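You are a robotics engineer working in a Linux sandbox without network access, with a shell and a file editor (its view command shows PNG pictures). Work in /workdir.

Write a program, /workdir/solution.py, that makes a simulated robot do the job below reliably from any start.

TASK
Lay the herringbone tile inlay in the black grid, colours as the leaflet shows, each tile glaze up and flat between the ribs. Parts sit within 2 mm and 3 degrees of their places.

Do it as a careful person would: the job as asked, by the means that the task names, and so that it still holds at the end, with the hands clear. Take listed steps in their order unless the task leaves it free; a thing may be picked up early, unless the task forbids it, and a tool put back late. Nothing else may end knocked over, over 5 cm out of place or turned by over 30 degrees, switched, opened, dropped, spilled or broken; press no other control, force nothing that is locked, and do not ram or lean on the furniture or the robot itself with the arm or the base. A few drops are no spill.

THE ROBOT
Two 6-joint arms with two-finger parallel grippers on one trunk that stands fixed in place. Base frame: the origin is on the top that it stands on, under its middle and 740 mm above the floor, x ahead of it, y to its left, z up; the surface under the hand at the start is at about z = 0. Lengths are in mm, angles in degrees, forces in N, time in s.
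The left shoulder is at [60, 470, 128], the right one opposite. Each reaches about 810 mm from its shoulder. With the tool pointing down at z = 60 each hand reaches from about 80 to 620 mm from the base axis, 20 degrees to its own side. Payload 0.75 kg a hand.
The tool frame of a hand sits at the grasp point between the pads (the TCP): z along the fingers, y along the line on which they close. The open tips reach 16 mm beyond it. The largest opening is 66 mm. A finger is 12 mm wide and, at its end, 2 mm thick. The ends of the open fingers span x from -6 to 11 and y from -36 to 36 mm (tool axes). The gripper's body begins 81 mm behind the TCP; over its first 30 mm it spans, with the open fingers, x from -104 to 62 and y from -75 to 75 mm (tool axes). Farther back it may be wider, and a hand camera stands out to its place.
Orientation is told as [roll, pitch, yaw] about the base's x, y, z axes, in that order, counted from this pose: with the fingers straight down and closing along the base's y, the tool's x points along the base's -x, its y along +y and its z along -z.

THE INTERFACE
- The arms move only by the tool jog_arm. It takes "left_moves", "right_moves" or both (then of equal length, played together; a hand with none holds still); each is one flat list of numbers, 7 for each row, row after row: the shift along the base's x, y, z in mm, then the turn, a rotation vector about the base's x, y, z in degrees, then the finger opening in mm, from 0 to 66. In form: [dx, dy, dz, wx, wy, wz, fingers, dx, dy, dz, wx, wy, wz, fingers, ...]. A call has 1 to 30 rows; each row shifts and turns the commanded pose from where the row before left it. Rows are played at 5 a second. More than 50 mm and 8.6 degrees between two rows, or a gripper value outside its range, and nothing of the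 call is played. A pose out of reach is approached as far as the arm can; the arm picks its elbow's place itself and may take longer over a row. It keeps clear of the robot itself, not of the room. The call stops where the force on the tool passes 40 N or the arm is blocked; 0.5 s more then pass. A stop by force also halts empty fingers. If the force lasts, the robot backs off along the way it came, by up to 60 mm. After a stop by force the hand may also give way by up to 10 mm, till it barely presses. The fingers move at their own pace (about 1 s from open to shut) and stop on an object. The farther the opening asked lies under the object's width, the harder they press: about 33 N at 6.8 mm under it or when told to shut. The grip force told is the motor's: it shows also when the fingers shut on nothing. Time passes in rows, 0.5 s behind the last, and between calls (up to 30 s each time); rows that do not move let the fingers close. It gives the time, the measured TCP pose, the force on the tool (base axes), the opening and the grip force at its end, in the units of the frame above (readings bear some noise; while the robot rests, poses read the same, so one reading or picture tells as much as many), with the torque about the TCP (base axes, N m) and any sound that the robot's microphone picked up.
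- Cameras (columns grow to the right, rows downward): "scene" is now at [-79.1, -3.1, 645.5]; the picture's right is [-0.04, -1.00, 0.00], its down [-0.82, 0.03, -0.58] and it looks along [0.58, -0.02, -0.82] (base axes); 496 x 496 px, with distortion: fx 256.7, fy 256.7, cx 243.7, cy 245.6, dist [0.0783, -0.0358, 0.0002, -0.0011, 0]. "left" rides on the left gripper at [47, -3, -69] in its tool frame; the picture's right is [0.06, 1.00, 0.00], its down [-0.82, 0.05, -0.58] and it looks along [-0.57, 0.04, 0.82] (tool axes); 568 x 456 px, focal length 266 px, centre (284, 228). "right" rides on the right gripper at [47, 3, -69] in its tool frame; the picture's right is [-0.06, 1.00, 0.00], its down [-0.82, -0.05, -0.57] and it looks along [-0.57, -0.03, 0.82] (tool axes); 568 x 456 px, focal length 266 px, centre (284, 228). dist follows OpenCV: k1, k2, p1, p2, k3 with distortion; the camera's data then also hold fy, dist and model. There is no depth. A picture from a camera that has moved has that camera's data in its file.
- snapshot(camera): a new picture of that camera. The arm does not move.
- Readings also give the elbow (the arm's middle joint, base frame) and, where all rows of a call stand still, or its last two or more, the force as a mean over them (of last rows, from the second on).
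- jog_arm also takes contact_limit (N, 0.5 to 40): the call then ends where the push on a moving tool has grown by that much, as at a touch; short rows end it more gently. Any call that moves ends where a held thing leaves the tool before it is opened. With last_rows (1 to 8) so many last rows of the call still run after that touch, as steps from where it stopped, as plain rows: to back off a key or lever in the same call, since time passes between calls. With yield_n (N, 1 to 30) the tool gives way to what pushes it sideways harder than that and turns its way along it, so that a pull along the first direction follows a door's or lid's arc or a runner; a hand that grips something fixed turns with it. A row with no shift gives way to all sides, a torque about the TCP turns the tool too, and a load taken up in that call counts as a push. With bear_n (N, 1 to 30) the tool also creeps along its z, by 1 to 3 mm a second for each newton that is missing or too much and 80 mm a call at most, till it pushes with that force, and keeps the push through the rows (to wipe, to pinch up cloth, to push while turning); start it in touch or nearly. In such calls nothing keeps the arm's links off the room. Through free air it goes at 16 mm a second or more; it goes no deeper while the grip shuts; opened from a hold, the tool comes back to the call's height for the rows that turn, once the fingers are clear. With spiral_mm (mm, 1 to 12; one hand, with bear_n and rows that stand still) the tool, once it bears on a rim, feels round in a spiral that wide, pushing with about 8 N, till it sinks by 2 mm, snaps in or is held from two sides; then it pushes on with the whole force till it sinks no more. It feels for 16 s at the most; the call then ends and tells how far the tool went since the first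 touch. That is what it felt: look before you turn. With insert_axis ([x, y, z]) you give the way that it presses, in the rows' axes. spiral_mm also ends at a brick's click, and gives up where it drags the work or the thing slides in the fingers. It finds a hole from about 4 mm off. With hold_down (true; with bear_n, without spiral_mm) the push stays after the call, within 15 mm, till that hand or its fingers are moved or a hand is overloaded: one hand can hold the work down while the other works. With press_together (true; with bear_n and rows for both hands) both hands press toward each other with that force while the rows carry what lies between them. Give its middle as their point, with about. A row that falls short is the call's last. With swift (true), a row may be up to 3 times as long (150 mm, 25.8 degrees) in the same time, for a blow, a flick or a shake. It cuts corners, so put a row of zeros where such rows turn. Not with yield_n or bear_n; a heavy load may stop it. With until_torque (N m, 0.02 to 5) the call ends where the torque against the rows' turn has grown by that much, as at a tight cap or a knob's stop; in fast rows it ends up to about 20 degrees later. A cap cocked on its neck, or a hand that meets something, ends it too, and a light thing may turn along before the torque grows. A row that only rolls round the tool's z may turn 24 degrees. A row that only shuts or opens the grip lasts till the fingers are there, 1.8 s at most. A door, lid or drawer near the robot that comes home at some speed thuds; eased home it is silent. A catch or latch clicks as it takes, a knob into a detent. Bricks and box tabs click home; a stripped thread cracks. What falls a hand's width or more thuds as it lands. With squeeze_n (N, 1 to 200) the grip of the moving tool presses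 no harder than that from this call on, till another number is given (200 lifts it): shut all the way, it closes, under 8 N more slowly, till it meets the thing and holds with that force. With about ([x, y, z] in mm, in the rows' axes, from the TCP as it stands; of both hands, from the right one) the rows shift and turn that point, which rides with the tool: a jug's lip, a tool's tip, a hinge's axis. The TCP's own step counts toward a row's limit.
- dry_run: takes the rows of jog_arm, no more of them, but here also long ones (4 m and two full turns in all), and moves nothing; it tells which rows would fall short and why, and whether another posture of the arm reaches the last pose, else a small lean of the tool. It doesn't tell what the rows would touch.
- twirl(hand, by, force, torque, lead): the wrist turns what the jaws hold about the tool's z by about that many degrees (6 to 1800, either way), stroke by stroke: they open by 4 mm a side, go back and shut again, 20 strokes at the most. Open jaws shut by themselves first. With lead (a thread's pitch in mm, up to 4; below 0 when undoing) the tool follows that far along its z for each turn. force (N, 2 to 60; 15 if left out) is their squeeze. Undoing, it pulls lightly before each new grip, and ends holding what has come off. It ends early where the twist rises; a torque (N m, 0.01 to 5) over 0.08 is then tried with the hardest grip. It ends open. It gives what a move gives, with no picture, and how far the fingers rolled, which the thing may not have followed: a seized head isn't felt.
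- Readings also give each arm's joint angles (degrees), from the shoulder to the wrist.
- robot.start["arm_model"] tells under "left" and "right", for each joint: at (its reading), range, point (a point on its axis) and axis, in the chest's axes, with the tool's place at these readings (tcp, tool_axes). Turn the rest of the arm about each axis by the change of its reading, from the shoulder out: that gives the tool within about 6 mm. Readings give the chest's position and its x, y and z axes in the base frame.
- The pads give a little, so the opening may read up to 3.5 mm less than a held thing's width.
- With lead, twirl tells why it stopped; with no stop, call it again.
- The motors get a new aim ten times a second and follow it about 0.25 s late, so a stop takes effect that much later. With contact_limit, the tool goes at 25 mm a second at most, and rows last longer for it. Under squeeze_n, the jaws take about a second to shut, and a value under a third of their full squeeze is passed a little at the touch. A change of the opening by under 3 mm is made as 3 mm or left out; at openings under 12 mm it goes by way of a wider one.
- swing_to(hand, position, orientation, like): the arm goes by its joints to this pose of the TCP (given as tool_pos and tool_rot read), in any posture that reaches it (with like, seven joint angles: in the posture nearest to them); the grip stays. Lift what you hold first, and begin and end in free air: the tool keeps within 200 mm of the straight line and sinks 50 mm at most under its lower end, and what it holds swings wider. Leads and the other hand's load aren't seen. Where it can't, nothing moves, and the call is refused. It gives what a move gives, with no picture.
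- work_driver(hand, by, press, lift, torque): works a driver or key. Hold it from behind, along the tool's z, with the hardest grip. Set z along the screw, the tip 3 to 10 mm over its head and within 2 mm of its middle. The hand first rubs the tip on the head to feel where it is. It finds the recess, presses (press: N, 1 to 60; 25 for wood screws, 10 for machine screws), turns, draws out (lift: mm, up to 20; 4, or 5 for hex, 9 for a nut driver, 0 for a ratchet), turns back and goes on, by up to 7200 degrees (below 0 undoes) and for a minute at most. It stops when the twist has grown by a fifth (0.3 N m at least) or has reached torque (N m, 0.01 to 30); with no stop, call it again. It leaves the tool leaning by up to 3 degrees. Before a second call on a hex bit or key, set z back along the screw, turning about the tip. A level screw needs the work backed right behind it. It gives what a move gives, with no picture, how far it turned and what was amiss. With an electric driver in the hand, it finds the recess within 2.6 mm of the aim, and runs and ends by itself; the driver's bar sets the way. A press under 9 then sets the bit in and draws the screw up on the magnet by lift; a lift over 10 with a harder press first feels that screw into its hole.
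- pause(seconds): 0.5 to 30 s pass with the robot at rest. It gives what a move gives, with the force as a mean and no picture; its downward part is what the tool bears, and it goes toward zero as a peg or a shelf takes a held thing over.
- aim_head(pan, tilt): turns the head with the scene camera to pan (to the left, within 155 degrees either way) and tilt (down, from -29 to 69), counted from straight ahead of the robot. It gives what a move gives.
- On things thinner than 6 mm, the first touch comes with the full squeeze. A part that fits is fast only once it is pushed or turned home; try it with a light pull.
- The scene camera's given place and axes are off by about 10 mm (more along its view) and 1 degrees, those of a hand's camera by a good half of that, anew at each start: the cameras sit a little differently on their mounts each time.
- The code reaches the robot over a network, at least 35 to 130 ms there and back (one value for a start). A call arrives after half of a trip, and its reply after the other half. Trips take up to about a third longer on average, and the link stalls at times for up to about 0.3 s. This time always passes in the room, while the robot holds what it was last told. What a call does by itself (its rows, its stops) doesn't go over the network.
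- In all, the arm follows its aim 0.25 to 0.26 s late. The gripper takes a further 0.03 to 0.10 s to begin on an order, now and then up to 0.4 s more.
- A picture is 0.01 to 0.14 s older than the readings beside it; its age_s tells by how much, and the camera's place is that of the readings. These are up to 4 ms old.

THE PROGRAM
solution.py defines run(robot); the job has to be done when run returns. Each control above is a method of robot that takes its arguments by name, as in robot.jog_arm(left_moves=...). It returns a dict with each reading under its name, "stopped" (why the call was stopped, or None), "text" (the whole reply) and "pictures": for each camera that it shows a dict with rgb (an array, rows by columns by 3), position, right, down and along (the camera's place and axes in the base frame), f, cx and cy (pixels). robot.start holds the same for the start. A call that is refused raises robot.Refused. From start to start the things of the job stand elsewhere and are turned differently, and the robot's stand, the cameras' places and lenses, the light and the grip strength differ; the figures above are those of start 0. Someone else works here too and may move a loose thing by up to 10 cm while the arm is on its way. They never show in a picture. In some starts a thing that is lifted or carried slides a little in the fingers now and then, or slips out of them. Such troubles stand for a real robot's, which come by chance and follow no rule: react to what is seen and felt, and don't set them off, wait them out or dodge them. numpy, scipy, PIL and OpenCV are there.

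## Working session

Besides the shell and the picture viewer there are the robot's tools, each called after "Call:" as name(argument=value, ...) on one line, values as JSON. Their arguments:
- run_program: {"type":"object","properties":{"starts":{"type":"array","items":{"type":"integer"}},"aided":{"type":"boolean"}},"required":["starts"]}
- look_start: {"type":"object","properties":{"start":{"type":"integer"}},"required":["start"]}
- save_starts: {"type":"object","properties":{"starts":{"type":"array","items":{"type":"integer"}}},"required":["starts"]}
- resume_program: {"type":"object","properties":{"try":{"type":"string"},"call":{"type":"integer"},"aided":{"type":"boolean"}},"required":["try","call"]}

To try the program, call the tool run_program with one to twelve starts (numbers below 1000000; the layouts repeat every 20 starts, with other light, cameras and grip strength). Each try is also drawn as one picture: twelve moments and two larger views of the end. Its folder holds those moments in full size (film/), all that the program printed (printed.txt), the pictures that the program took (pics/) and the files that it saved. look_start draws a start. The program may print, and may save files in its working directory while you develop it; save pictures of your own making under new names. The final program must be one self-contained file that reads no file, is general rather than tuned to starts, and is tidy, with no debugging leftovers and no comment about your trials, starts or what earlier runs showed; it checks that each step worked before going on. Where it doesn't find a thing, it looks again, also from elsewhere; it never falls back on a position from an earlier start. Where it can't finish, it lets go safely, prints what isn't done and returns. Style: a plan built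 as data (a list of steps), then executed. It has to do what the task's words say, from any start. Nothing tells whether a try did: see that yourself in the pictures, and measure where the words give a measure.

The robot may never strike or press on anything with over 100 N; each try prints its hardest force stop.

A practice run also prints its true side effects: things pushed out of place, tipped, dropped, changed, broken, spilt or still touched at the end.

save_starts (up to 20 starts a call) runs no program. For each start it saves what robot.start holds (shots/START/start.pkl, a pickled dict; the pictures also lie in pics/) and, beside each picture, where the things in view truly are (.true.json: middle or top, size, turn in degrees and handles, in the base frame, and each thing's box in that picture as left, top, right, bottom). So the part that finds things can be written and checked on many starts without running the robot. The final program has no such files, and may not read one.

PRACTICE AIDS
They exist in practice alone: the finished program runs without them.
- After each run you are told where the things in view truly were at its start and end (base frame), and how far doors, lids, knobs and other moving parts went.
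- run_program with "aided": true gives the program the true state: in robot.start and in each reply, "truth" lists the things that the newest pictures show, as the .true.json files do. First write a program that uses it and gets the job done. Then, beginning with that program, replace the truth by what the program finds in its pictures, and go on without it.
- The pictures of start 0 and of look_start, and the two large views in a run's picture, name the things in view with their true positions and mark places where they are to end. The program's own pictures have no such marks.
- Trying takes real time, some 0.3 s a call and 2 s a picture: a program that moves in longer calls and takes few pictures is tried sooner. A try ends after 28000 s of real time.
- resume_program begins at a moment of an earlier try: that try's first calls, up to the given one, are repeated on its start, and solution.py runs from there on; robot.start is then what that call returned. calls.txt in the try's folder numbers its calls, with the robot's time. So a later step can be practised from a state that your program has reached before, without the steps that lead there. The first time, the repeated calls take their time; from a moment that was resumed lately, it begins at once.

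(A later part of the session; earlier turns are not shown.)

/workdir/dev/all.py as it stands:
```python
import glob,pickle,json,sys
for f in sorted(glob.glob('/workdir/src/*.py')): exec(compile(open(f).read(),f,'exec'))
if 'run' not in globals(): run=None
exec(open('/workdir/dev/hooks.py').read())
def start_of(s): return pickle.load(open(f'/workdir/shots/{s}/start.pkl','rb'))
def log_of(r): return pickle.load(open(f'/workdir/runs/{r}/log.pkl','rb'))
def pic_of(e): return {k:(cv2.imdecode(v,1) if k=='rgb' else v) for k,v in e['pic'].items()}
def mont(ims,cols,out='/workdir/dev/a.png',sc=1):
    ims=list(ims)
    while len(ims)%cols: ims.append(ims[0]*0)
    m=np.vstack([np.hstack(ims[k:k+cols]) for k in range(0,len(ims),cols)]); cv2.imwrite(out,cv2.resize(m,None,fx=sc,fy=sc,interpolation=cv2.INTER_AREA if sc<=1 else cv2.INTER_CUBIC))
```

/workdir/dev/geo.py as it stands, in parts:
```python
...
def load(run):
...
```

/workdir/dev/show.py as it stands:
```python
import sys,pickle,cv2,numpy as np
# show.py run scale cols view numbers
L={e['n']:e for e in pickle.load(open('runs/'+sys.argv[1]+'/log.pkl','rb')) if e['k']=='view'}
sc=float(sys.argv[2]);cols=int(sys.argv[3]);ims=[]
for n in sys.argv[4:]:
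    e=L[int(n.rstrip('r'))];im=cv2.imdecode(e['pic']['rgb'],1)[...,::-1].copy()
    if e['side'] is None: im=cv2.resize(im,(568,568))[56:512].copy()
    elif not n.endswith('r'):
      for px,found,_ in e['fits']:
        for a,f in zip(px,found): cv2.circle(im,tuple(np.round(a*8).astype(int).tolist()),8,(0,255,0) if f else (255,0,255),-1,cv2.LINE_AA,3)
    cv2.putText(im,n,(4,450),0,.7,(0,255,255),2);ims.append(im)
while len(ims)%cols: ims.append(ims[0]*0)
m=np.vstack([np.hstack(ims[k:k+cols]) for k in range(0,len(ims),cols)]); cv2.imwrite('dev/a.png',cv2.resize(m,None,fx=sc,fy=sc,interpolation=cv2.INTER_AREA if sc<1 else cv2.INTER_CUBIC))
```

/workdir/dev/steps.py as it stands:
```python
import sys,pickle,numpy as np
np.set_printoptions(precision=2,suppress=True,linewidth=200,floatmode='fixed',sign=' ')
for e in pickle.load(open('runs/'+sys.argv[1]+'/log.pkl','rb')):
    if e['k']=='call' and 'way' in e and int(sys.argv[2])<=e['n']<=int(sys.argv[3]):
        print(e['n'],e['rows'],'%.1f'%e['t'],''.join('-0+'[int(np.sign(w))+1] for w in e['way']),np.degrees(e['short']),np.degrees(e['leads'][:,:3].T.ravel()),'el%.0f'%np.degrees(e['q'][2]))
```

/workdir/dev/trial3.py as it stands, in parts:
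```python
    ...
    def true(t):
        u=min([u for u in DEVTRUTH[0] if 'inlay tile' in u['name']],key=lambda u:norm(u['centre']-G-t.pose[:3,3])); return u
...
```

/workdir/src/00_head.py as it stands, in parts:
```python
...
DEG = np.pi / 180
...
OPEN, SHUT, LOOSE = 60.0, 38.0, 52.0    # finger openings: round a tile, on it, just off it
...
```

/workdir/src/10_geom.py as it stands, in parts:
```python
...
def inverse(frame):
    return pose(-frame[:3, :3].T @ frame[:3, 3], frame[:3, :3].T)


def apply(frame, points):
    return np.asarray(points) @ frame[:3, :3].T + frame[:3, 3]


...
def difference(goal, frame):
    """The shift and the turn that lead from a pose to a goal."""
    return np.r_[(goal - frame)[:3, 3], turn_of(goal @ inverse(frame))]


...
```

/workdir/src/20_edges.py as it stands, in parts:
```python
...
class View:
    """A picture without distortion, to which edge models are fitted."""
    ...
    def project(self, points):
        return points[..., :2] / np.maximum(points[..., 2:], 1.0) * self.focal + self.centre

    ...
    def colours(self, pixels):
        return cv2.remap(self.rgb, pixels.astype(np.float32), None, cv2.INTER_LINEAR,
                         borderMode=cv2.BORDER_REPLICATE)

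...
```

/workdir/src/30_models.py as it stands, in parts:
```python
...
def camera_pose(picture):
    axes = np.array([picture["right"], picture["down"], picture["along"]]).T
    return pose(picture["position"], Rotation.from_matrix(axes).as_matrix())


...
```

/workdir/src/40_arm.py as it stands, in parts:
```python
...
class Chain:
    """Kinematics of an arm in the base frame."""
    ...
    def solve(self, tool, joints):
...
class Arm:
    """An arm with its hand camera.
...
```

Call:
run_program(starts=[2,5], aided=true)

```text
start 2: the program crashed; ended at 15 s after 8 calls; force stops 0; side effects: none; picture: runs/010_start2/film.png
truly, at the start (base frame, mm): square inlay tile middle [428.0, 260.0, 18.0], turned 79.0 degrees; long inlay tile middle [416.0, 160.0, 18.0], turned -90.0 degrees; square inlay tile middle [335.0, -432.0, 18.0], turned -90.0 degrees; long inlay tile middle [497.0, -320.0, 18.0], turned -90.0 degrees; long inlay tile middle [267.0, -332.0, 18.0], turned 89.0 degrees; long inlay tile middle [335.0, 160.0, 18.0], turned -90.0 degrees; long inlay tile middle [335.0, -320.0, 18.0], turned -90.0 degrees; long inlay tile middle [254.0, 160.0, 18.0], turned -90.0 degrees; long inlay tile middle [497.0, 160.0, 18.0], turned -90.0 degrees; long inlay tile middle [416.0, -320.0, 18.0], turned -90.0 degrees; square inlay tile middle [335.0, 272.0, 18.0], turned -90.0 degrees; square inlay tile middle [446.0, -454.0, 18.0], turned 51.0 degrees; setting grid middle [385.0, -80.0, 17.0], turned -90.0 degrees; tile work board middle [375.0, -80.0, 10.0], turned -90.0 degrees; inlay leaflet middle [657.0, -100.0, 133.0], turned -90.0 degrees
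truly, at the end (base frame, mm): square inlay tile middle [428.0, 260.0, 18.0], turned 79.0 degrees; long inlay tile middle [416.0, 160.0, 18.0], turned -90.0 degrees; square inlay tile middle [335.0, -432.0, 18.0], turned -90.0 degrees; long inlay tile middle [497.0, -320.0, 18.0], turned -90.0 degrees; long inlay tile middle [267.0, -332.0, 18.0], turned 89.0 degrees; long inlay tile middle [335.0, 160.0, 18.0], turned -90.0 degrees; long inlay tile middle [354.0, -296.0, 18.0], turned -90.0 degrees; long inlay tile middle [254.0, 160.0, 18.0], turned -90.0 degrees; long inlay tile middle [497.0, 160.0, 18.0], turned -90.0 degrees; long inlay tile middle [416.0, -320.0, 18.0], turned -90.0 degrees; square inlay tile middle [335.0, 272.0, 18.0], turned -90.0 degrees; square inlay tile middle [446.0, -454.0, 18.0], turned 51.0 degrees; setting grid middle [385.0, -80.0, 17.0], turned -90.0 degrees; tile work board middle [375.0, -80.0, 10.0], turned -90.0 degrees; drop cloth middle [478.0, -640.0, 25.0], its own corners [[558.0, -737.0, 7.0], [511.0, -643.0, 1.0], [560.0, -562.0, 40.0], [396.0, -636.0, 3.0]], 16% lying open; inlay leaflet middle [657.0, -100.0, 133.0], turned -90.0 degrees
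Traceback (most recent call last):
  File "solution.py", line 694, in run
    try: _run(DEVRobot(robot))
         ~~~~^^^^^^^^^^^^^^^^^
  File "solution.py", line 636, in run
    a.move(raised(t.pose@g,12),8); a.settle(raised(t.pose@g,12),(2,2,3,2,2,2))
                  ~~~~~~^~
ValueError: matmul: Input operand 0 does not have enough dimensions (has 0, gufunc core with signature (n?,k),(k,m?)->(n?,m?) requires 1)

start 5: the program crashed; ended at 337 s after 326 calls; force stops 0; side effects: none; picture: runs/010_start5/film.png
truly, at the start (base frame, mm): square inlay tile middle [435.0, 222.0, 18.0], turned -90.0 degrees; long inlay tile middle [416.0, 110.0, 18.0], turned -90.0 degrees; square inlay tile middle [345.0, -502.0, 18.0], turned 119.0 degrees; long inlay tile middle [497.0, -370.0, 18.0], turned -90.0 degrees; long inlay tile middle [254.0, -370.0, 18.0], turned -90.0 degrees; long inlay tile middle [335.0, 110.0, 18.0], turned -90.0 degrees; long inlay tile middle [335.0, -370.0, 18.0], turned -90.0 degrees; long inlay tile middle [254.0, 110.0, 18.0], turned -90.0 degrees; long inlay tile middle [497.0, 110.0, 18.0], turned -90.0 degrees; long inlay tile middle [416.0, -370.0, 18.0], turned -90.0 degrees; square inlay tile middle [335.0, 222.0, 18.0], turned -90.0 degrees; square inlay tile middle [435.0, -482.0, 18.0], turned -90.0 degrees; setting grid middle [385.0, -130.0, 17.0], turned -90.0 degrees; tile work board middle [375.0, -130.0, 10.0], turned -90.0 degrees; inlay leaflet middle [655.0, -130.0, 133.0], turned -90.0 degrees
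truly, at the end (base frame, mm): square inlay tile middle [435.0, 222.0, 18.0], turned -90.0 degrees; long inlay tile middle [416.0, 110.0, 18.0], turned -90.0 degrees; square inlay tile middle [306.0, -133.0, 25.0], turned 89.0 degrees; long inlay tile middle [497.0, -370.0, 18.0], turned -90.0 degrees; long inlay tile middle [254.0, -370.0, 18.0], turned -90.0 degrees; long inlay tile middle [335.0, 110.0, 18.0], turned -90.0 degrees; long inlay tile middle [359.0, -104.0, 23.0], turned -90.0 degrees; long inlay tile middle [254.0, 110.0, 18.0], turned -90.0 degrees; long inlay tile middle [497.0, 110.0, 18.0], turned -90.0 degrees; long inlay tile middle [416.0, -370.0, 18.0], turned -90.0 degrees; square inlay tile middle [335.0, 222.0, 18.0], turned -90.0 degrees; square inlay tile middle [435.0, -482.0, 18.0], turned -90.0 degrees; tile work board middle [375.0, -130.0, 10.0], turned -90.0 degrees; setting grid middle [385.0, -130.0, 17.0], turned -90.0 degrees; inlay leaflet middle [655.0, -130.0, 133.0], turned -90.0 degrees
Traceback (most recent call last):
  File "solution.py", line 694, in run
    try: _run(DEVRobot(robot))
         ~~~~^^^^^^^^^^^^^^^^^
  File "solution.py", line 636, in run
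    a.move(raised(t.pose@g,12),8); a.settle(raised(t.pose@g,12),(2,2,3,2,2,2))
                  ~~~~~~^~
ValueError: matmul: Input operand 0 does not have enough dimensions (has 0, gufunc core with signature (n?,k),(k,m?)->(n?,m?) requires 1)
```

```bash
cd /workdir; grep RESULT runs/010_start5/log.txt; grep settle runs/010_start5/log.txt | awk '{printf "%s/%s ", $4,$5}'; echo; grep hold runs/010_start5/log.txt | head -24; tail -5 runs/010_start5/log.txt; python3 dev/show.py 010_start5 0.9 3 4 8 9 51 126 129
```

```text
c33 v9 RESULT (0, 0, 0, 7) pre [-2.2 -0.8 8.0 | 0.3 -0.1 0.6] post [-1.7 -0.3 2.6 | -0.7 1.2 1.0] true [-2. -1.  2.] -89.0 2
c55 v16 RESULT (0, 1.5, 0, 7) pre [-0.6 -0.2 6.3 | -0.2 -0.6 0.1] post [0.6 -0.2 1.5 | -1.0 2.3 -0.7] true [ 0. -1.  0.] -90.0 0
c76 v23 RESULT (0, -2, 0, 7) pre [0.3 -3.0 7.2 | 0.1 -0.5 -0.1] post [0.4 -2.1 2.1 | -4.2 0.4 0.2] true [ 0. -3.  2.] -90.0 5
c101 v30 RESULT (0, 2.5, 0, 7) pre [-0.1 2.0 6.7 | 0.2 -0.2 0.1] post [0.0 1.7 2.1 | 3.6 0.5 0.3] true [0. 1. 2.] -90.0 5
c126 v37 RESULT (0, -3, 0, 7) pre [-0.1 -3.8 7.4 | -0.1 -0.1 -0.0] post [0.0 -3.7 2.3 | -4.3 0.3 0.1] true [ 0. -4.  2.] -90.0 5
c145 v44 RESULT (0, 4, 0, 7) pre [-0.8 2.7 7.6 | -0.0 0.2 0.4] post [-0.0 1.4 2.0 | 4.4 -0.2 1.4] true [0. 1. 2.] -89.0 5
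c168 v51 RESULT (2, 0, 0, 7) pre [1.8 -0.9 7.8 | -0.1 1.4 -0.1] post [0.2 0.6 0.3 | -0.1 1.0 -0.0] true [0. 0. 0.] -90.0 0
c191 v58 RESULT (-3, 0, 0, 7) pre [-2.9 -1.6 7.4 | 0.1 -0.1 0.4] post [-2.0 -0.7 2.0 | -0.1 2.2 0.3] true [-2. -1.  2.] -89.0 2
c214 v65 RESULT (0, 0, 2, 7) pre [-0.0 -1.1 6.8 | -0.5 0.5 1.8] post [1.0 -0.6 0.9 | -0.7 3.0 -0.7] true [ 0. -1.  0.] -90.0 0
c238 v72 RESULT (0, 0, -3.5, 7) pre [-0.4 -1.5 6.9 | -0.1 0.4 -3.3] post [-0.0 -0.7 2.2 | -4.3 1.1 -1.8] true [ 0. -2.  2.] -92.0 5
c257 v79 RESULT (0, 2, 0, 11) pre [-0.4 0.9 10.4 | -0.1 0.1 0.1] post [0.2 -0.7 0.7 | -0.2 0.6 -0.1] true [0. 0. 0.] -90.0 0
c275 v86 RESULT (1.5, 1.5, 0, 11) pre [1.2 0.1 11.4 | -0.0 -0.1 0.0] post [0.1 -0.7 0.4 | -0.6 0.7 -0.1] true [0. 0. 0.] -90.0 0
c295 v93 RESULT (0, 0, 0, 7) pre [-0.2 -1.6 7.0 | -0.2 0.3 -0.2] post [-0.4 0.4 0.2 | -0.2 -0.7 -0.3] true [ 0. -1.  0.] -91.0 0
c324 v100 RESULT (0, 0, 0, 7) pre [-0.0 -0.4 6.7 | -0.9 -1.3 -0.1] post [1.8 -0.3 2.0 | -0.4 -2.7 -1.4] true [ 3. -1.  2.] 89.0 5
0/0.67 1/0.24 2/0.91 8/2.91 1/0.54 1/0.61 2/0.68 2/0.99 0/0.64 1/0.99 1/0.65 3/0.82 0/0.33 4/2.20 2/0.80 3/0.88 1/0.48 0/0.41 1/0.67 7/0.91 0/0.43 1/0.92 0/0.70 2/0.90 0/0.45 0/0.35 2/0.67 5/0.83 0/0.88 0/0.65 1/0.53 6/0.95 0/0.34 0/0.96 2/0.35 5/0.77 0/0.72 0/0.73 1/0.90 7/0.56 0/0.46 0/0.60 1/0.94 2/0.71 0/0.44 0/0.85 0/0.71 2/0.96 0/0.97 0/0.57 1/0.91 3/0.78 0/0.43 0/0.40 2/0.93 8/1.54 
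c15 v5 hold [0.6 -0.0 -0.4 | 0.5 0.3 -0.2] gap 47.9
c17 v6 hold [0.6 -0.0 0.0 | 0.5 -0.1 -0.2] gap 47.9
c21 v7 hold [1.0 0.1 0.3 | 0.3 0.7 -0.5] gap 47.9
c30 v8 hold [0.5 -0.1 -0.0 | 0.5 -0.4 -0.0] gap 47.9
c43 v12 hold [0.7 -0.0 -0.2 | 0.6 0.5 -0.2] gap 47.9
c45 v13 hold [0.8 -0.1 -0.2 | 0.8 0.5 -0.1] gap 47.9
c49 v14 hold [0.8 -0.1 -0.2 | 0.8 0.6 -0.2] gap 47.9
c52 v15 hold [0.6 -0.1 -0.3 | 0.8 0.1 -0.0] gap 47.9
c64 v19 hold [-0.0 -0.1 -2.8 | 0.3 -2.7 0.7] gap 47.9
c66 v20 hold [-0.1 -0.0 -2.8 | 0.2 -2.8 0.7] gap 47.9
c69 v21 hold [-0.2 -0.0 -2.8 | 0.2 -2.9 0.7] gap 47.9
c73 v22 hold [-0.2 -0.1 -2.8 | 0.3 -2.9 0.7] gap 47.9
c88 v26 hold [0.7 -0.0 -2.4 | 1.2 -0.4 -0.1] gap 47.9
c90 v27 hold [0.7 -0.1 -2.4 | 1.5 -0.3 -0.2] gap 47.9
c94 v28 hold [0.8 -0.1 -2.4 | 1.5 -0.2 -0.2] gap 47.9
c98 v29 hold [0.7 -0.1 -2.4 | 1.6 -0.3 -0.2] gap 47.9
c110 v33 hold [0.7 -0.0 -2.2 | 0.2 -0.5 0.1] gap 47.9
c112 v34 hold [0.7 -0.0 -2.1 | 0.3 -0.4 0.1] gap 47.9
c115 v35 hold [0.7 -0.0 -2.1 | 0.3 -0.4 0.2] gap 47.9
c123 v36 hold [0.7 -0.0 -2.1 | 0.3 -0.4 0.1] gap 47.9
c135 v40 hold [0.2 -0.0 0.4 | -0.2 0.1 -0.2] gap 47.9
c137 v41 hold [0.2 -0.0 0.4 | -0.2 0.1 -0.1] gap 47.9
c139 v42 hold [0.2 0.0 0.3 | -0.1 0.0 -0.1] gap 47.9
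c142 v43 hold [0.2 -0.0 0.4 | -0.2 0.1 -0.2] gap 47.9
c324 v100 locate 0.75 0.66 n178 offset [-2.3 2.7 -4.3 | -3.2 -1.1 -0.9]
c324 v100 find square yellow tile 0.73 0.32 n32 d [1.8 -0.3 2.0 | -0.4 -2.7 -1.4]
c324 v100 RESULT (0, 0, 0, 7) pre [-0.0 -0.4 6.7 | -0.9 -1.3 -0.1] post [1.8 -0.3 2.0 | -0.4 -2.7 -1.4] true [ 3. -1.  2.] 89.0 5
c326 v101 find square yellow tile 0.61 0.22 n27 d [0.6 -1.1 -0.9 | -0.2 -1.6 0.2]
c326 v101 real time 367Traceback (most recent call last):
  File "/workdir/dev/show.py", line 6, in <module>
    e=L[int(n.rstrip('r'))];im=cv2.imdecode(e['pic']['rgb'],1)[...,::-1].copy()
      ~^^^^^^^^^^^^^^^^^^^^
KeyError: 126
```

View /workdir/dev/a.png

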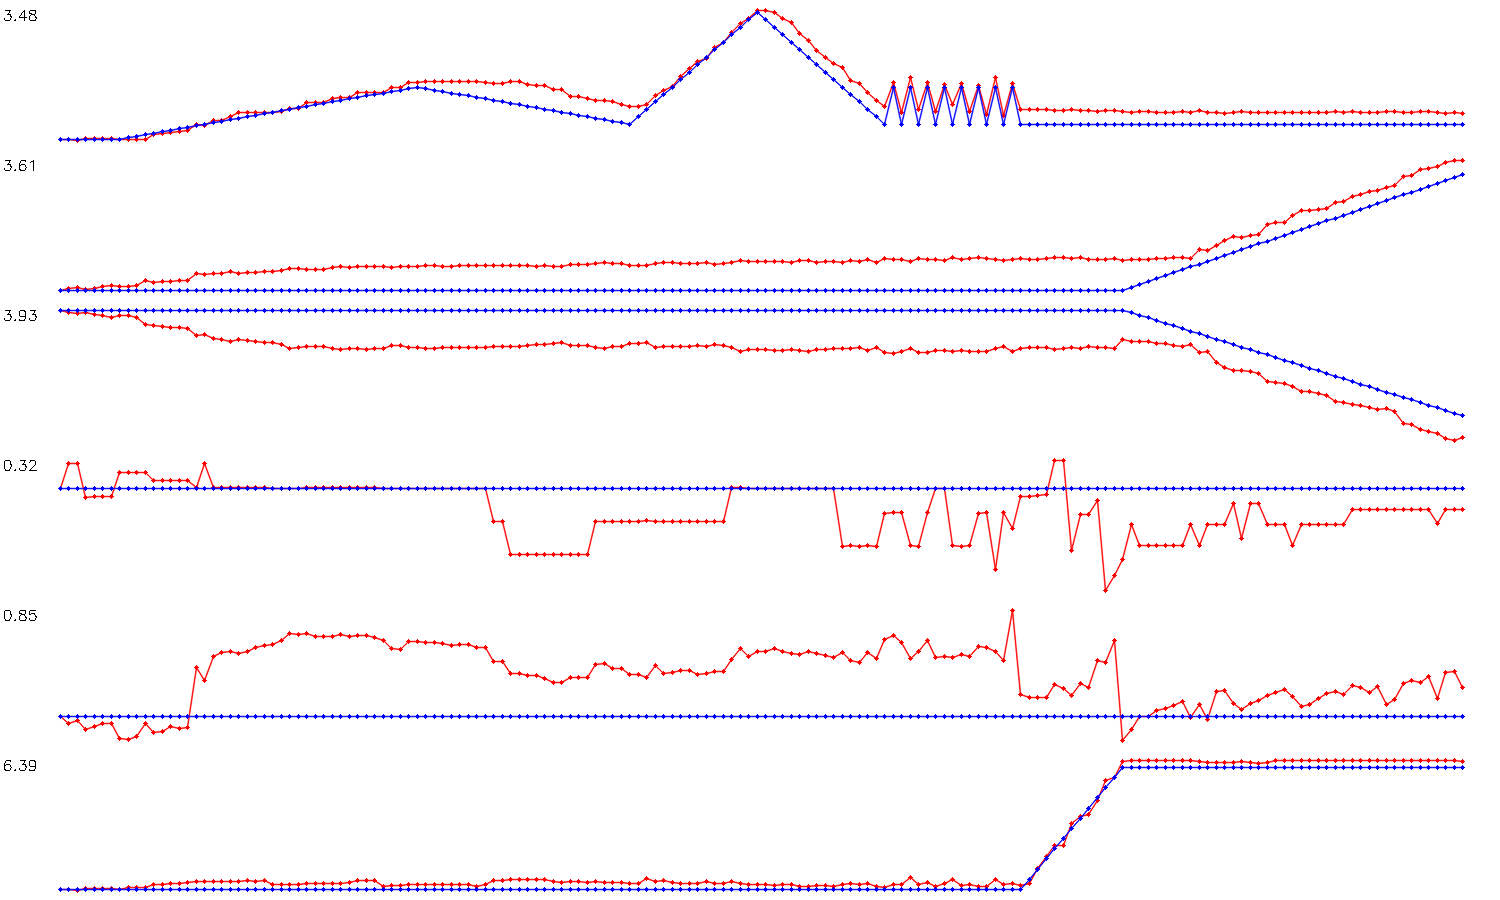

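```bash
cd /workdir
grep locate runs/010_start5/log.txt | sed -n 2,22p; tail -22 runs/010_start5/log.txt | cut -c1-110; python3 dev/show.py 010_start5 0.9 3 8 9 96 99 100 101
```

```text
c17 v6 locate 0.87 0.59 n154 offset [-3.2 1.4 -4.7 | -2.5 -1.1 -0.7]
c21 v7 locate 0.88 0.45 n151 offset [-3.5 2.0 -4.3 | -2.3 -1.0 -0.6]
c30 v8 locate 0.90 0.48 n155 offset [-3.6 1.9 -4.0 | -2.3 -1.1 -0.6]
c33 v9 locate 0.85 0.61 n225 offset [-2.8 1.7 -4.2 | -2.4 -1.2 -0.9]
c45 v13 locate 0.87 0.48 n164 offset [-2.4 1.9 -4.4 | -2.3 -1.1 -0.8]
c49 v14 locate 0.89 0.40 n152 offset [-2.3 2.2 -4.2 | -2.3 -1.1 -0.8]
c52 v15 locate 0.90 0.47 n156 offset [-2.4 2.2 -4.4 | -2.3 -1.1 -0.7]
c55 v16 locate 0.86 0.62 n265 offset [-1.6 1.8 -4.2 | -2.5 -1.3 -1.0]
c66 v20 locate 0.88 0.61 n169 offset [-3.0 2.3 -4.6 | -2.4 -0.8 -0.5]
c69 v21 locate 0.89 0.56 n159 offset [-3.3 2.5 -4.4 | -2.2 -0.8 -0.4]
c73 v22 locate 0.90 0.55 n168 offset [-3.4 2.3 -4.2 | -2.2 -0.8 -0.4]
c76 v23 locate 0.84 0.58 n229 offset [-2.5 2.2 -4.6 | -2.4 -1.0 -0.7]
c90 v27 locate 0.87 0.54 n169 offset [-2.5 2.2 -4.5 | -2.4 -1.1 -0.7]
c94 v28 locate 0.90 0.47 n160 offset [-2.7 2.5 -4.6 | -2.4 -0.9 -0.6]
c98 v29 locate 0.90 0.49 n162 offset [-2.8 2.4 -4.4 | -2.4 -0.9 -0.6]
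c101 v30 locate 0.84 0.60 n237 offset [-1.8 2.4 -5.0 | -2.5 -1.2 -0.9]
c112 v34 locate 0.87 0.59 n175 offset [-3.0 2.5 -4.5 | -2.3 -1.1 -0.6]
c115 v35 locate 0.91 0.52 n176 offset [-3.2 2.4 -4.1 | -2.2 -1.0 -0.5]
c123 v36 locate 0.89 0.54 n160 offset [-2.9 2.6 -4.2 | -2.2 -1.1 -0.6]
c126 v37 locate 0.87 0.64 n263 offset [-2.4 2.4 -4.8 | -2.4 -1.2 -0.8]
c137 v41 locate 0.90 0.49 n170 offset [-3.2 2.4 -4.3 | -2.3 -1.1 -0.6]
c302 v95 find square yellow tile 0.89 0.63 n39 d [0.5 -1.4 -0.6 | 0.2 -0.0 -0.3]
c303 v95 settle 0 0.40 ext 361
c306 v96 find square yellow tile 0.97 0.93 n33 d [1.0 -0.3 0.0 | 0.6 1.3 -1.0]
c306 v96 hold [1.0 -0.3 0.0 | 0.6 1.3 -1.0] gap 47.7
c308 v97 find square yellow tile 0.82 0.40 n27 d [-0.3 0.3 1.2 | 0.9 -0.7 1.2]
c308 v97 hold [0.7 0.0 1.3 | 1.5 0.6 0.1] gap 47.7
c308 v97 locate 0.75 0.55 n134 offset [-2.2 2.8 -3.2 | -2.2 -1.3 -0.9]
c308 v97 at 16: [-0.9 -1.3 17.5 | 1.1 -0.7 1.1]
c310 v97 settle 2 0.93 ext 376
c312 v98 find square yellow tile 0.91 0.77 n31 d [0.1 -0.1 -0.3 | 0.2 -0.1 0.0]
c312 v98 hold [0.8 -0.1 1.0 | 1.7 0.5 0.2] gap 47.7
c312 v98 locate 0.74 0.35 n109 offset [-2.9 5.3 -2.8 | -3.5 -1.4 -0.4]
c312 v98 at 7: [-2.7 -2.0 6.0 | 0.1 -1.3 0.7]
c320 v98 settle 8 1.54 ext 369
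c321 v99 find square yellow tile 0.67 0.24 n22 d [-0.1 0.0 0.1 | 0.1 -0.4 0.1]
c321 v99 hold [0.8 -0.1 1.0 | 1.7 0.5 0.2] gap 47.7
c321 v99 locate 0.78 0.51 n115 offset [-2.5 5.0 -3.2 | -3.7 -1.0 -0.4]
c324 v100 locate 0.75 0.66 n178 offset [-2.3 2.7 -4.3 | -3.2 -1.1 -0.9]
c324 v100 find square yellow tile 0.73 0.32 n32 d [1.8 -0.3 2.0 | -0.4 -2.7 -1.4]
c324 v100 RESULT (0, 0, 0, 7) pre [-0.0 -0.4 6.7 | -0.9 -1.3 -0.1] post [1.8 -0.3 2.0 | -0.4 -2.7 -1.4] true [
c326 v101 find square yellow tile 0.61 0.22 n27 d [0.6 -1.1 -0.9 | -0.2 -1.6 0.2]
c326 v101 real time 367
```

View /workdir/dev/a.png

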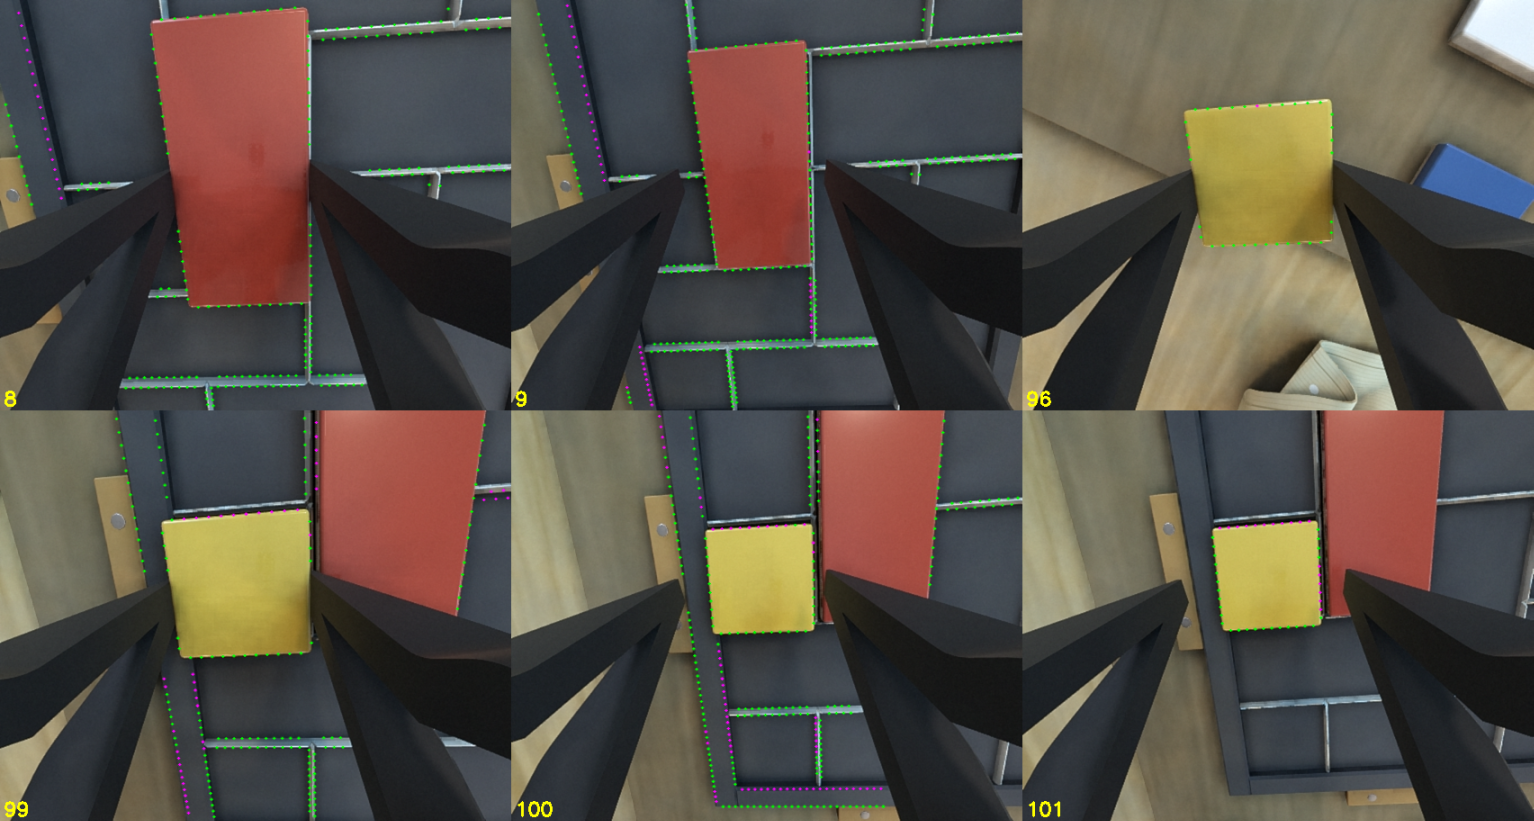

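```bash
cd /workdir && cat > dev/tmp.py <<'E'
exec(open('dev/all.py').read())
st=start_of(5); 
class R: start=st
a=Arm(R,'right'); ch=a.chain
L=log_of('010_start5')
D=[]
for e,f,g in zip(L,L[1:],L[2:]):
    if e['k']=='call' and f['k']=='view' and f['side']:
        T=camera_pose(f['pic'])@inverse(a.told_mount); d=difference(T,e['reading']); d[3:]/=DEG
        q=ch.solve(T,e['q']); D.append(d)
        if f['n']<24: print(f['n'],e.get('rows'),''.join('-0+'[int(np.sign(w))+1] for w in e['way']),d,np.degrees(q-e['q']), '' if 'way' in g else difference(g['reading'],e['reading'])[:3])
print(np.mean(D,0),np.std(D,0))
E
python3 dev/tmp.py; python3 dev/steps.py 010_start5 20 30;python3 dev/steps.py 010_start5 311 321
```

```text
2 21 ++---+ [ 0.5   0.56  0.21  0.22 -0.21  0.02] [ 0.   -0.07  0.04  0.01 -0.27 -0.03] 
3 18 -+++-+ [-1.37  0.34  0.14 -0.07  0.09 -0.01] [ 0.12 -0.21  0.2  -0.08  0.02  0.2 ] 
4 4 -+++-- [-1.1   0.5  -0.02 -0.1   0.01 -0.07] [ 0.17 -0.21  0.22 -0.08 -0.14  0.26] 
5 5 +---++ [-1.03  0.17  0.2  -0.13  0.08 -0.04] [ 0.12 -0.19  0.13 -0.17  0.01  0.31] 
6 20 ++--++ [-1.27  0.27 -0.09 -0.08  0.1   0.03] [ 0.14 -0.05  0.09 -0.05  0.03  0.17] 
7 5 ++++-- [-0.9   0.28  0.13 -0.1   0.03  0.04] [ 0.13 -0.05  0.02 -0.14  0.06  0.21] 
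8 1 000+-- [-1.19  0.37 -0.23 -0.06  0.05  0.02] [ 0.15 -0.05  0.11 -0.05 -0.04  0.15] [0.4 0.  0. ]
9 7 ----++ [-1.16  0.5  -0.15 -0.14  0.03  0.01] [ 0.19 -0.03  0.04 -0.18  0.01  0.3 ] 
10 2 ---++- [-0.98  0.27  0.25 -0.03  0.11 -0.06] [ 0.1  -0.08  0.06 -0.02  0.05  0.22] 
11 1 0-+00+ [-1.57  0.28  0.04 -0.09  0.07 -0.04] [ 0.19 -0.13  0.17 -0.1  -0.04  0.29] 
12 5 +---++ [-1.09  0.14  0.13 -0.12  0.11  0.02] [ 0.12 -0.06  0.03 -0.12  0.12  0.24] 
13 3 ++---+ [-0.86  0.3   0.32 -0.12  0.02  0.04] [ 0.14 -0.06 -0.01 -0.18  0.1   0.24] 
14 4 ++++-- [-1.35  0.31 -0.11 -0.14  0.07  0.01] [ 0.18 -0.06  0.08 -0.17  0.03  0.3 ] 
15 1 0-0+0+ [-1.16  0.1   0.16 -0.1   0.08  0.03] [ 0.12 -0.09  0.07 -0.1   0.08  0.19] [0.7 0.2 1.8]
16 7 ----++ [-1.24  0.39  0.11 -0.04  0.01 -0.03] [ 0.17 -0.11  0.14 -0.07 -0.07  0.22] 
17 3 --++-- [-1.3   0.35  0.02 -0.09  0.03 -0.03] [ 0.18 -0.1   0.13 -0.12 -0.05  0.28] 
18 5 -+++-- [-1.13  0.44 -0.23 -0.14  0.08 -0.07] [ 0.19 -0.03  0.05 -0.19 -0.03  0.39] 
19 5 +---++ [-1.01  0.25 -0.15 -0.07  0.03 -0.05] [ 0.14 -0.07  0.12 -0.09 -0.08  0.23] 
20 2 ++++-- [-1.3   0.18 -0.   -0.1   0.07 -0.04] [ 0.16 -0.1   0.12 -0.13 -0.01  0.29] 
21 4 ++++-- [-0.96  0.23 -0.18 -0.14  0.09  0.03] [ 0.13 -0.01  0.01 -0.18  0.08  0.26] 
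22 1 000-0+ [-1.06  0.19 -0.21 -0.1   0.01  0.04] [ 0.15 -0.06  0.1  -0.14 -0.04  0.19] [0.  0.2 0.3]
23 7 ----++ [-1.36  0.23  0.26 -0.1   0.03  0.  ] [ 0.18 -0.14  0.12 -0.17  0.01  0.29] 
[-1.16  0.26  0.04 -0.1   0.06  0.  ] [0.26 0.15 0.23 0.05 0.05 0.04]
20 5 30.5 ++++-- [-0.04 -0.02  0.19  0.01 -0.21  0.06] [-0.15  0.19 -2.52 -0.45 -0.81 -0.15] el102
22 1 31.5 0+0--+ [-0.01  0.02  0.00 -0.07 -0.06  0.22] [-0.15  0.19 -2.52 -0.45 -0.81 -0.14] el102
23 1 32.3 000+++ [ 0.01 -0.03  0.05  0.23  0.03 -0.46] [-0.15  0.19 -2.52 -0.45 -0.81 -0.14] el102
24 1 33.1 000++- [ 0.02  0.06 -0.10  0.23 -0.31 -0.39] [-0.15  0.19 -2.52 -0.45 -0.81 -0.14] el102
25 1 33.9 000+-- [-0.02 -0.07  0.15 -0.14 -0.11  0.26] [-0.15  0.19 -2.52 -0.45 -0.81 -0.14] el102
26 1 34.7 000-++ [ 0.03  0.01 -0.03 -0.37  0.22  0.47] [-0.15  0.19 -2.52 -0.45 -0.81 -0.14] el102
27 1 35.5 000-++ [-0.02  0.03 -0.09  0.25 -0.12  0.00] [-0.15  0.19 -2.52 -0.45 -0.81 -0.14] el102
28 1 36.3 000+-0 [ 0.03 -0.01  0.02  0.16 -0.18 -0.09] [-0.15  0.19 -2.52 -0.45 -0.81 -0.14] el102
29 1 37.1 000+-- [-0.03 -0.01  0.08 -0.22  0.22  0.32] [-0.15  0.19 -2.52 -0.45 -0.81 -0.14] el102
311 5 324.2 -+++-- [ 0.03 -0.15 -0.06 -0.36  0.16  0.53] [-0.19  0.17 -2.67 -0.51 -1.10 -0.04] el115
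313 1 325.2 -00++- [-0.32 -0.03 -0.06  0.17  0.34 -0.15] [-0.18  0.17 -2.67 -0.52 -1.10 -0.05] el115
314 1 326.0 0-0-++ [ 0.25 -0.13  0.14  0.25 -0.44 -0.60] [-0.22  0.17 -2.67 -0.52 -1.10 -0.05] el115
315 1 326.8 000+0- [-0.03  0.06 -0.07 -0.29 -0.04  0.42] [-0.22  0.17 -2.69 -0.52 -1.10 -0.05] el115
316 1 327.7 000--+ [-0.01 -0.00  0.01  0.25 -0.05 -0.49] [-0.22  0.17 -2.69 -0.52 -1.10 -0.05] el115
317 1 328.5 000+0- [ 0.03 -0.01  0.03  0.10  0.02 -0.09] [-0.22  0.17 -2.69 -0.52 -1.10 -0.05] el115
318 1 329.3 0+0+0- [-0.02  0.05  0.02  0.10  0.11 -0.07] [-0.22  0.17 -2.69 -0.52 -1.10 -0.05] el115
319 1 330.1 0000+0 [ 0.01 -0.02  0.01 -0.01  0.18  0.02] [-0.22  0.17 -2.69 -0.52 -1.10 -0.05] el115
320 1 330.9 0000+0 [-0.01  0.01 -0.02 -0.00  0.21 -0.01] [-0.22  0.17 -2.69 -0.52 -1.10 -0.05] el115
```

```bash
cd /workdir && sed -i '/self.reading = camera_pose(picture) @ inverse(self.told_mount)/d' src/40_arm.py && cat > dev/an5.py <<'E'
exec(open('dev/all.py').read())
st=start_of(5)
for r in sys.argv[1:]:
 for h in ('left','right'):
  ch=Chain(st,h)
  L=[e for e in log_of(r) if e['k']=='call' and e['side']==h]
  rows=[]
  for p,e in zip(L,L[1:]):
    if 'way' in e: rows.append((e['rows'],e['way'],np.degrees(ch.solve(e['aim'],e['q'])-e['q']),np.degrees(e['q']-p['q']),np.degrees(e['short']),np.degrees(e['goal']-p['q'])))
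  if not rows: continue
  n,w,d,dq,sh,want=map(np.array,zip(*rows)); print(r,h)
  for j in range(6):
    o=f'j{j}'
    for m0,name in ((n==1,'1row'),((n>1)&(n<8),'short'),(n>=8,'long')):
        o+=f' | {name}'
        for s in (-1,1):
            m=m0&(w[:,j]==s); o+=' %5.2f~%.2f(%3d)'%(d[m,j].mean(),d[m,j].std(),m.sum()) if m.sum() else ' '*16
        o+=' e%.2f'%np.sqrt(np.mean(sh[m0&(w[:,j]!=0),j]**2))
    m=(n==1)&(w[:,j]==0); o+=' | rest dq %.2f~%.2f'%(dq[m,j].mean(),dq[m,j].std())
    res=d[:,j]*0
    for s in (-1,1): m=w[:,j]==s; res[m]=d[m,j]-d[m,j].mean()
    m=(n[1:]==1)&(w[1:,j]!=0)&(w[:-1,j]!=0); o+=' ac %.2f'%np.corrcoef(res[1:][m],res[:-1][m])[0,1]
    print(o)
E
python3 dev/an5.py 010_start5 2>/dev/null
```

```text
010_start5 right
j0 | 1row -0.35~0.10(  4)                 e0.19 | short -0.19~0.08( 29)  0.17~0.12( 27) e0.10 | long -0.20~0.00(  2)  0.14~0.01(  2) e0.04 | rest dq -0.00~0.04 ac -0.73
j1 | 1row -2.03~0.15( 27) -0.26~0.19( 14) e0.15 | short -1.79~0.22( 38) -0.40~0.17( 58) e0.16 | long                 -0.39~0.04(  4) e0.13 | rest dq -0.00~0.04 ac 0.79
j2 | 1row -1.04~0.00(  1)  0.32~0.16(  6) e0.20 | short -1.05~0.25( 43)  0.01~0.23( 53) e0.26 | long -1.00~0.15(  3)  0.07~0.00(  1) e0.16 | rest dq -0.00~0.07 ac 0.57
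j3 | 1row -0.16~0.20( 36)  0.15~0.24( 38) e0.24 | short -0.17~0.22( 43)  0.12~0.22( 51) e0.22 | long -0.10~0.09(  2)  0.03~0.02(  2) e0.11 | rest dq -0.03~0.16 ac 0.18
j4 | 1row -0.24~0.19( 36)  0.38~0.21( 37) e0.21 | short -0.22~0.24( 56)  0.36~0.25( 39) e0.26 | long  0.06~0.08(  2)  0.26~0.05(  2) e0.19 | rest dq -0.01~0.09 ac 0.30
j5 | 1row  0.16~0.32( 31)  0.23~0.26( 43) e0.31 | short  0.05~0.28( 59)  0.42~0.28( 36) e0.29 | long -0.03~0.00(  1)  0.42~0.12(  3) e0.17 | rest dq -0.07~0.21 ac 0.25
```

```bash
cd /workdir && cat > dev/crop.py <<'E'
import sys,pickle,cv2,numpy as np
# crop.py scale cols w h  run:view[r]:x:y ...
sc=int(sys.argv[1]);cols=int(sys.argv[2]);w=int(sys.argv[3]);h=int(sys.argv[4]);ims=[];C={}
for s in sys.argv[5:]:
    r,n,x,y=s.split(':');x=int(x);y=int(y)
    if r not in C: C[r]={e['n']:e for e in pickle.load(open('runs/'+r+'/log.pkl','rb')) if e['k']=='view'}
    e=C[r][int(n.rstrip('r'))];im=cv2.imdecode(e['pic']['rgb'],1)[y:y+h,x:x+w,::-1].copy(); im=cv2.resize(im,None,fx=sc,fy=sc,interpolation=cv2.INTER_CUBIC)
    if not n.endswith('r'):
      for px,found,_ in e['fits']:
        for a,f in zip(px,found): cv2.circle(im,tuple(np.round(((a-(x,y)+.5)*sc-.5)*8).astype(int).tolist()),12,(0,255,0) if f else (255,0,255),-1,cv2.LINE_AA,3)
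    ims.append(im)
while len(ims)%cols: ims.append(ims[0]*0)
cv2.imwrite('dev/a.png',np.vstack([np.hstack(ims[k:k+cols]) for k in range(0,len(ims),cols)]))
E
python3 dev/crop.py 2 2 440 400 010_start5:99:100:0 010_start5:97:100:0
```

```text
(no output)
```

View /workdir/dev/a.png

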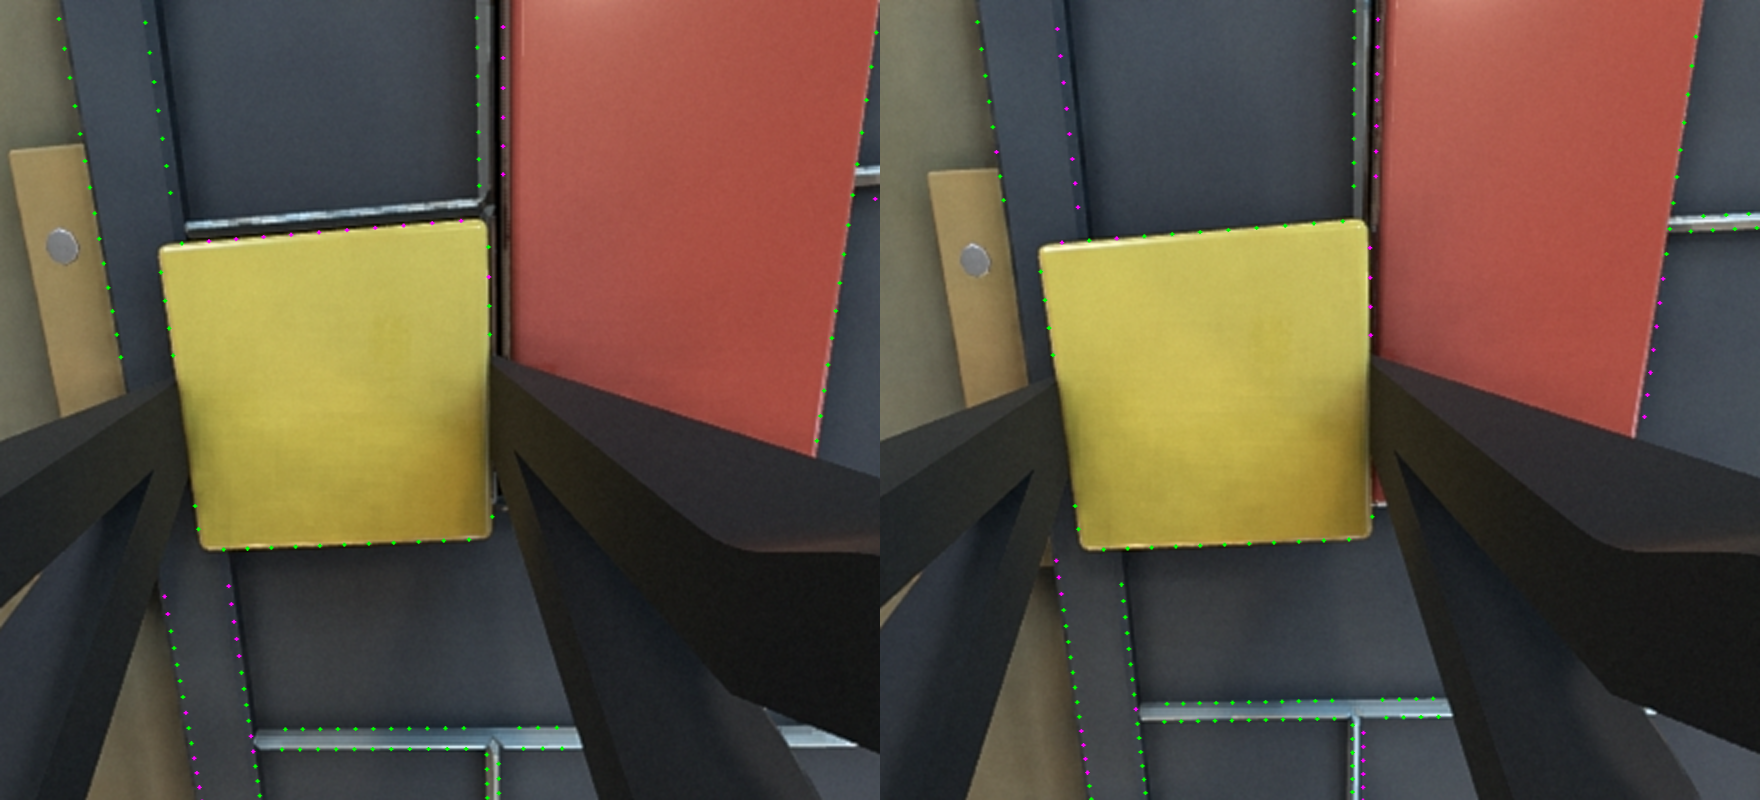

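```bash
cd /workdir
cat > dev/tmp.py <<'E'
exec(open('dev/all.py').read())
print({tuple(np.round(np.r_[start_of(s)['chest position'],np.ravel(start_of(s)['chest axes'])],0)+0) for s in range(20)})
def scene_view(p):
    K=np.array([[p['f'],0,p['cx']-.5],[0,p['fy'],p['cy']-.5],[0,0,1]])
    return View(cv2.undistort(p['rgb'],K,p['dist']),p['f'],K[:2,2])
S={}
ims=[]
for s in range(20):
    p=start_of(s)['pictures']['scene']; v=scene_view(p); C=camera_pose(p)
    T=json.load(open(glob.glob(f'/workdir/shots/{s}/pics/*scene*true.json')[0]))['things']
    g=np.array([t for t in T if t['name']=='setting grid'][0]['centre'])
    X,Y=np.meshgrid(np.arange(260,-260,-3.),np.arange(560,-560,-3.),indexing='ij')
    P=np.stack([X+g[0],Y+g[1],X*0+22],-1); im=v.colours(v.project(apply(inverse(C),P))); ims.append(im[...,::-1].astype('uint8'))
mont(ims,4)
E
python3 dev/tmp.py
```

```text
{(np.float64(0.0), np.float64(0.0), np.float64(128.0), np.float64(1.0), np.float64(0.0), np.float64(0.0), np.float64(0.0), np.float64(1.0), np.float64(0.0), np.float64(0.0), np.float64(0.0), np.float64(1.0))}
```

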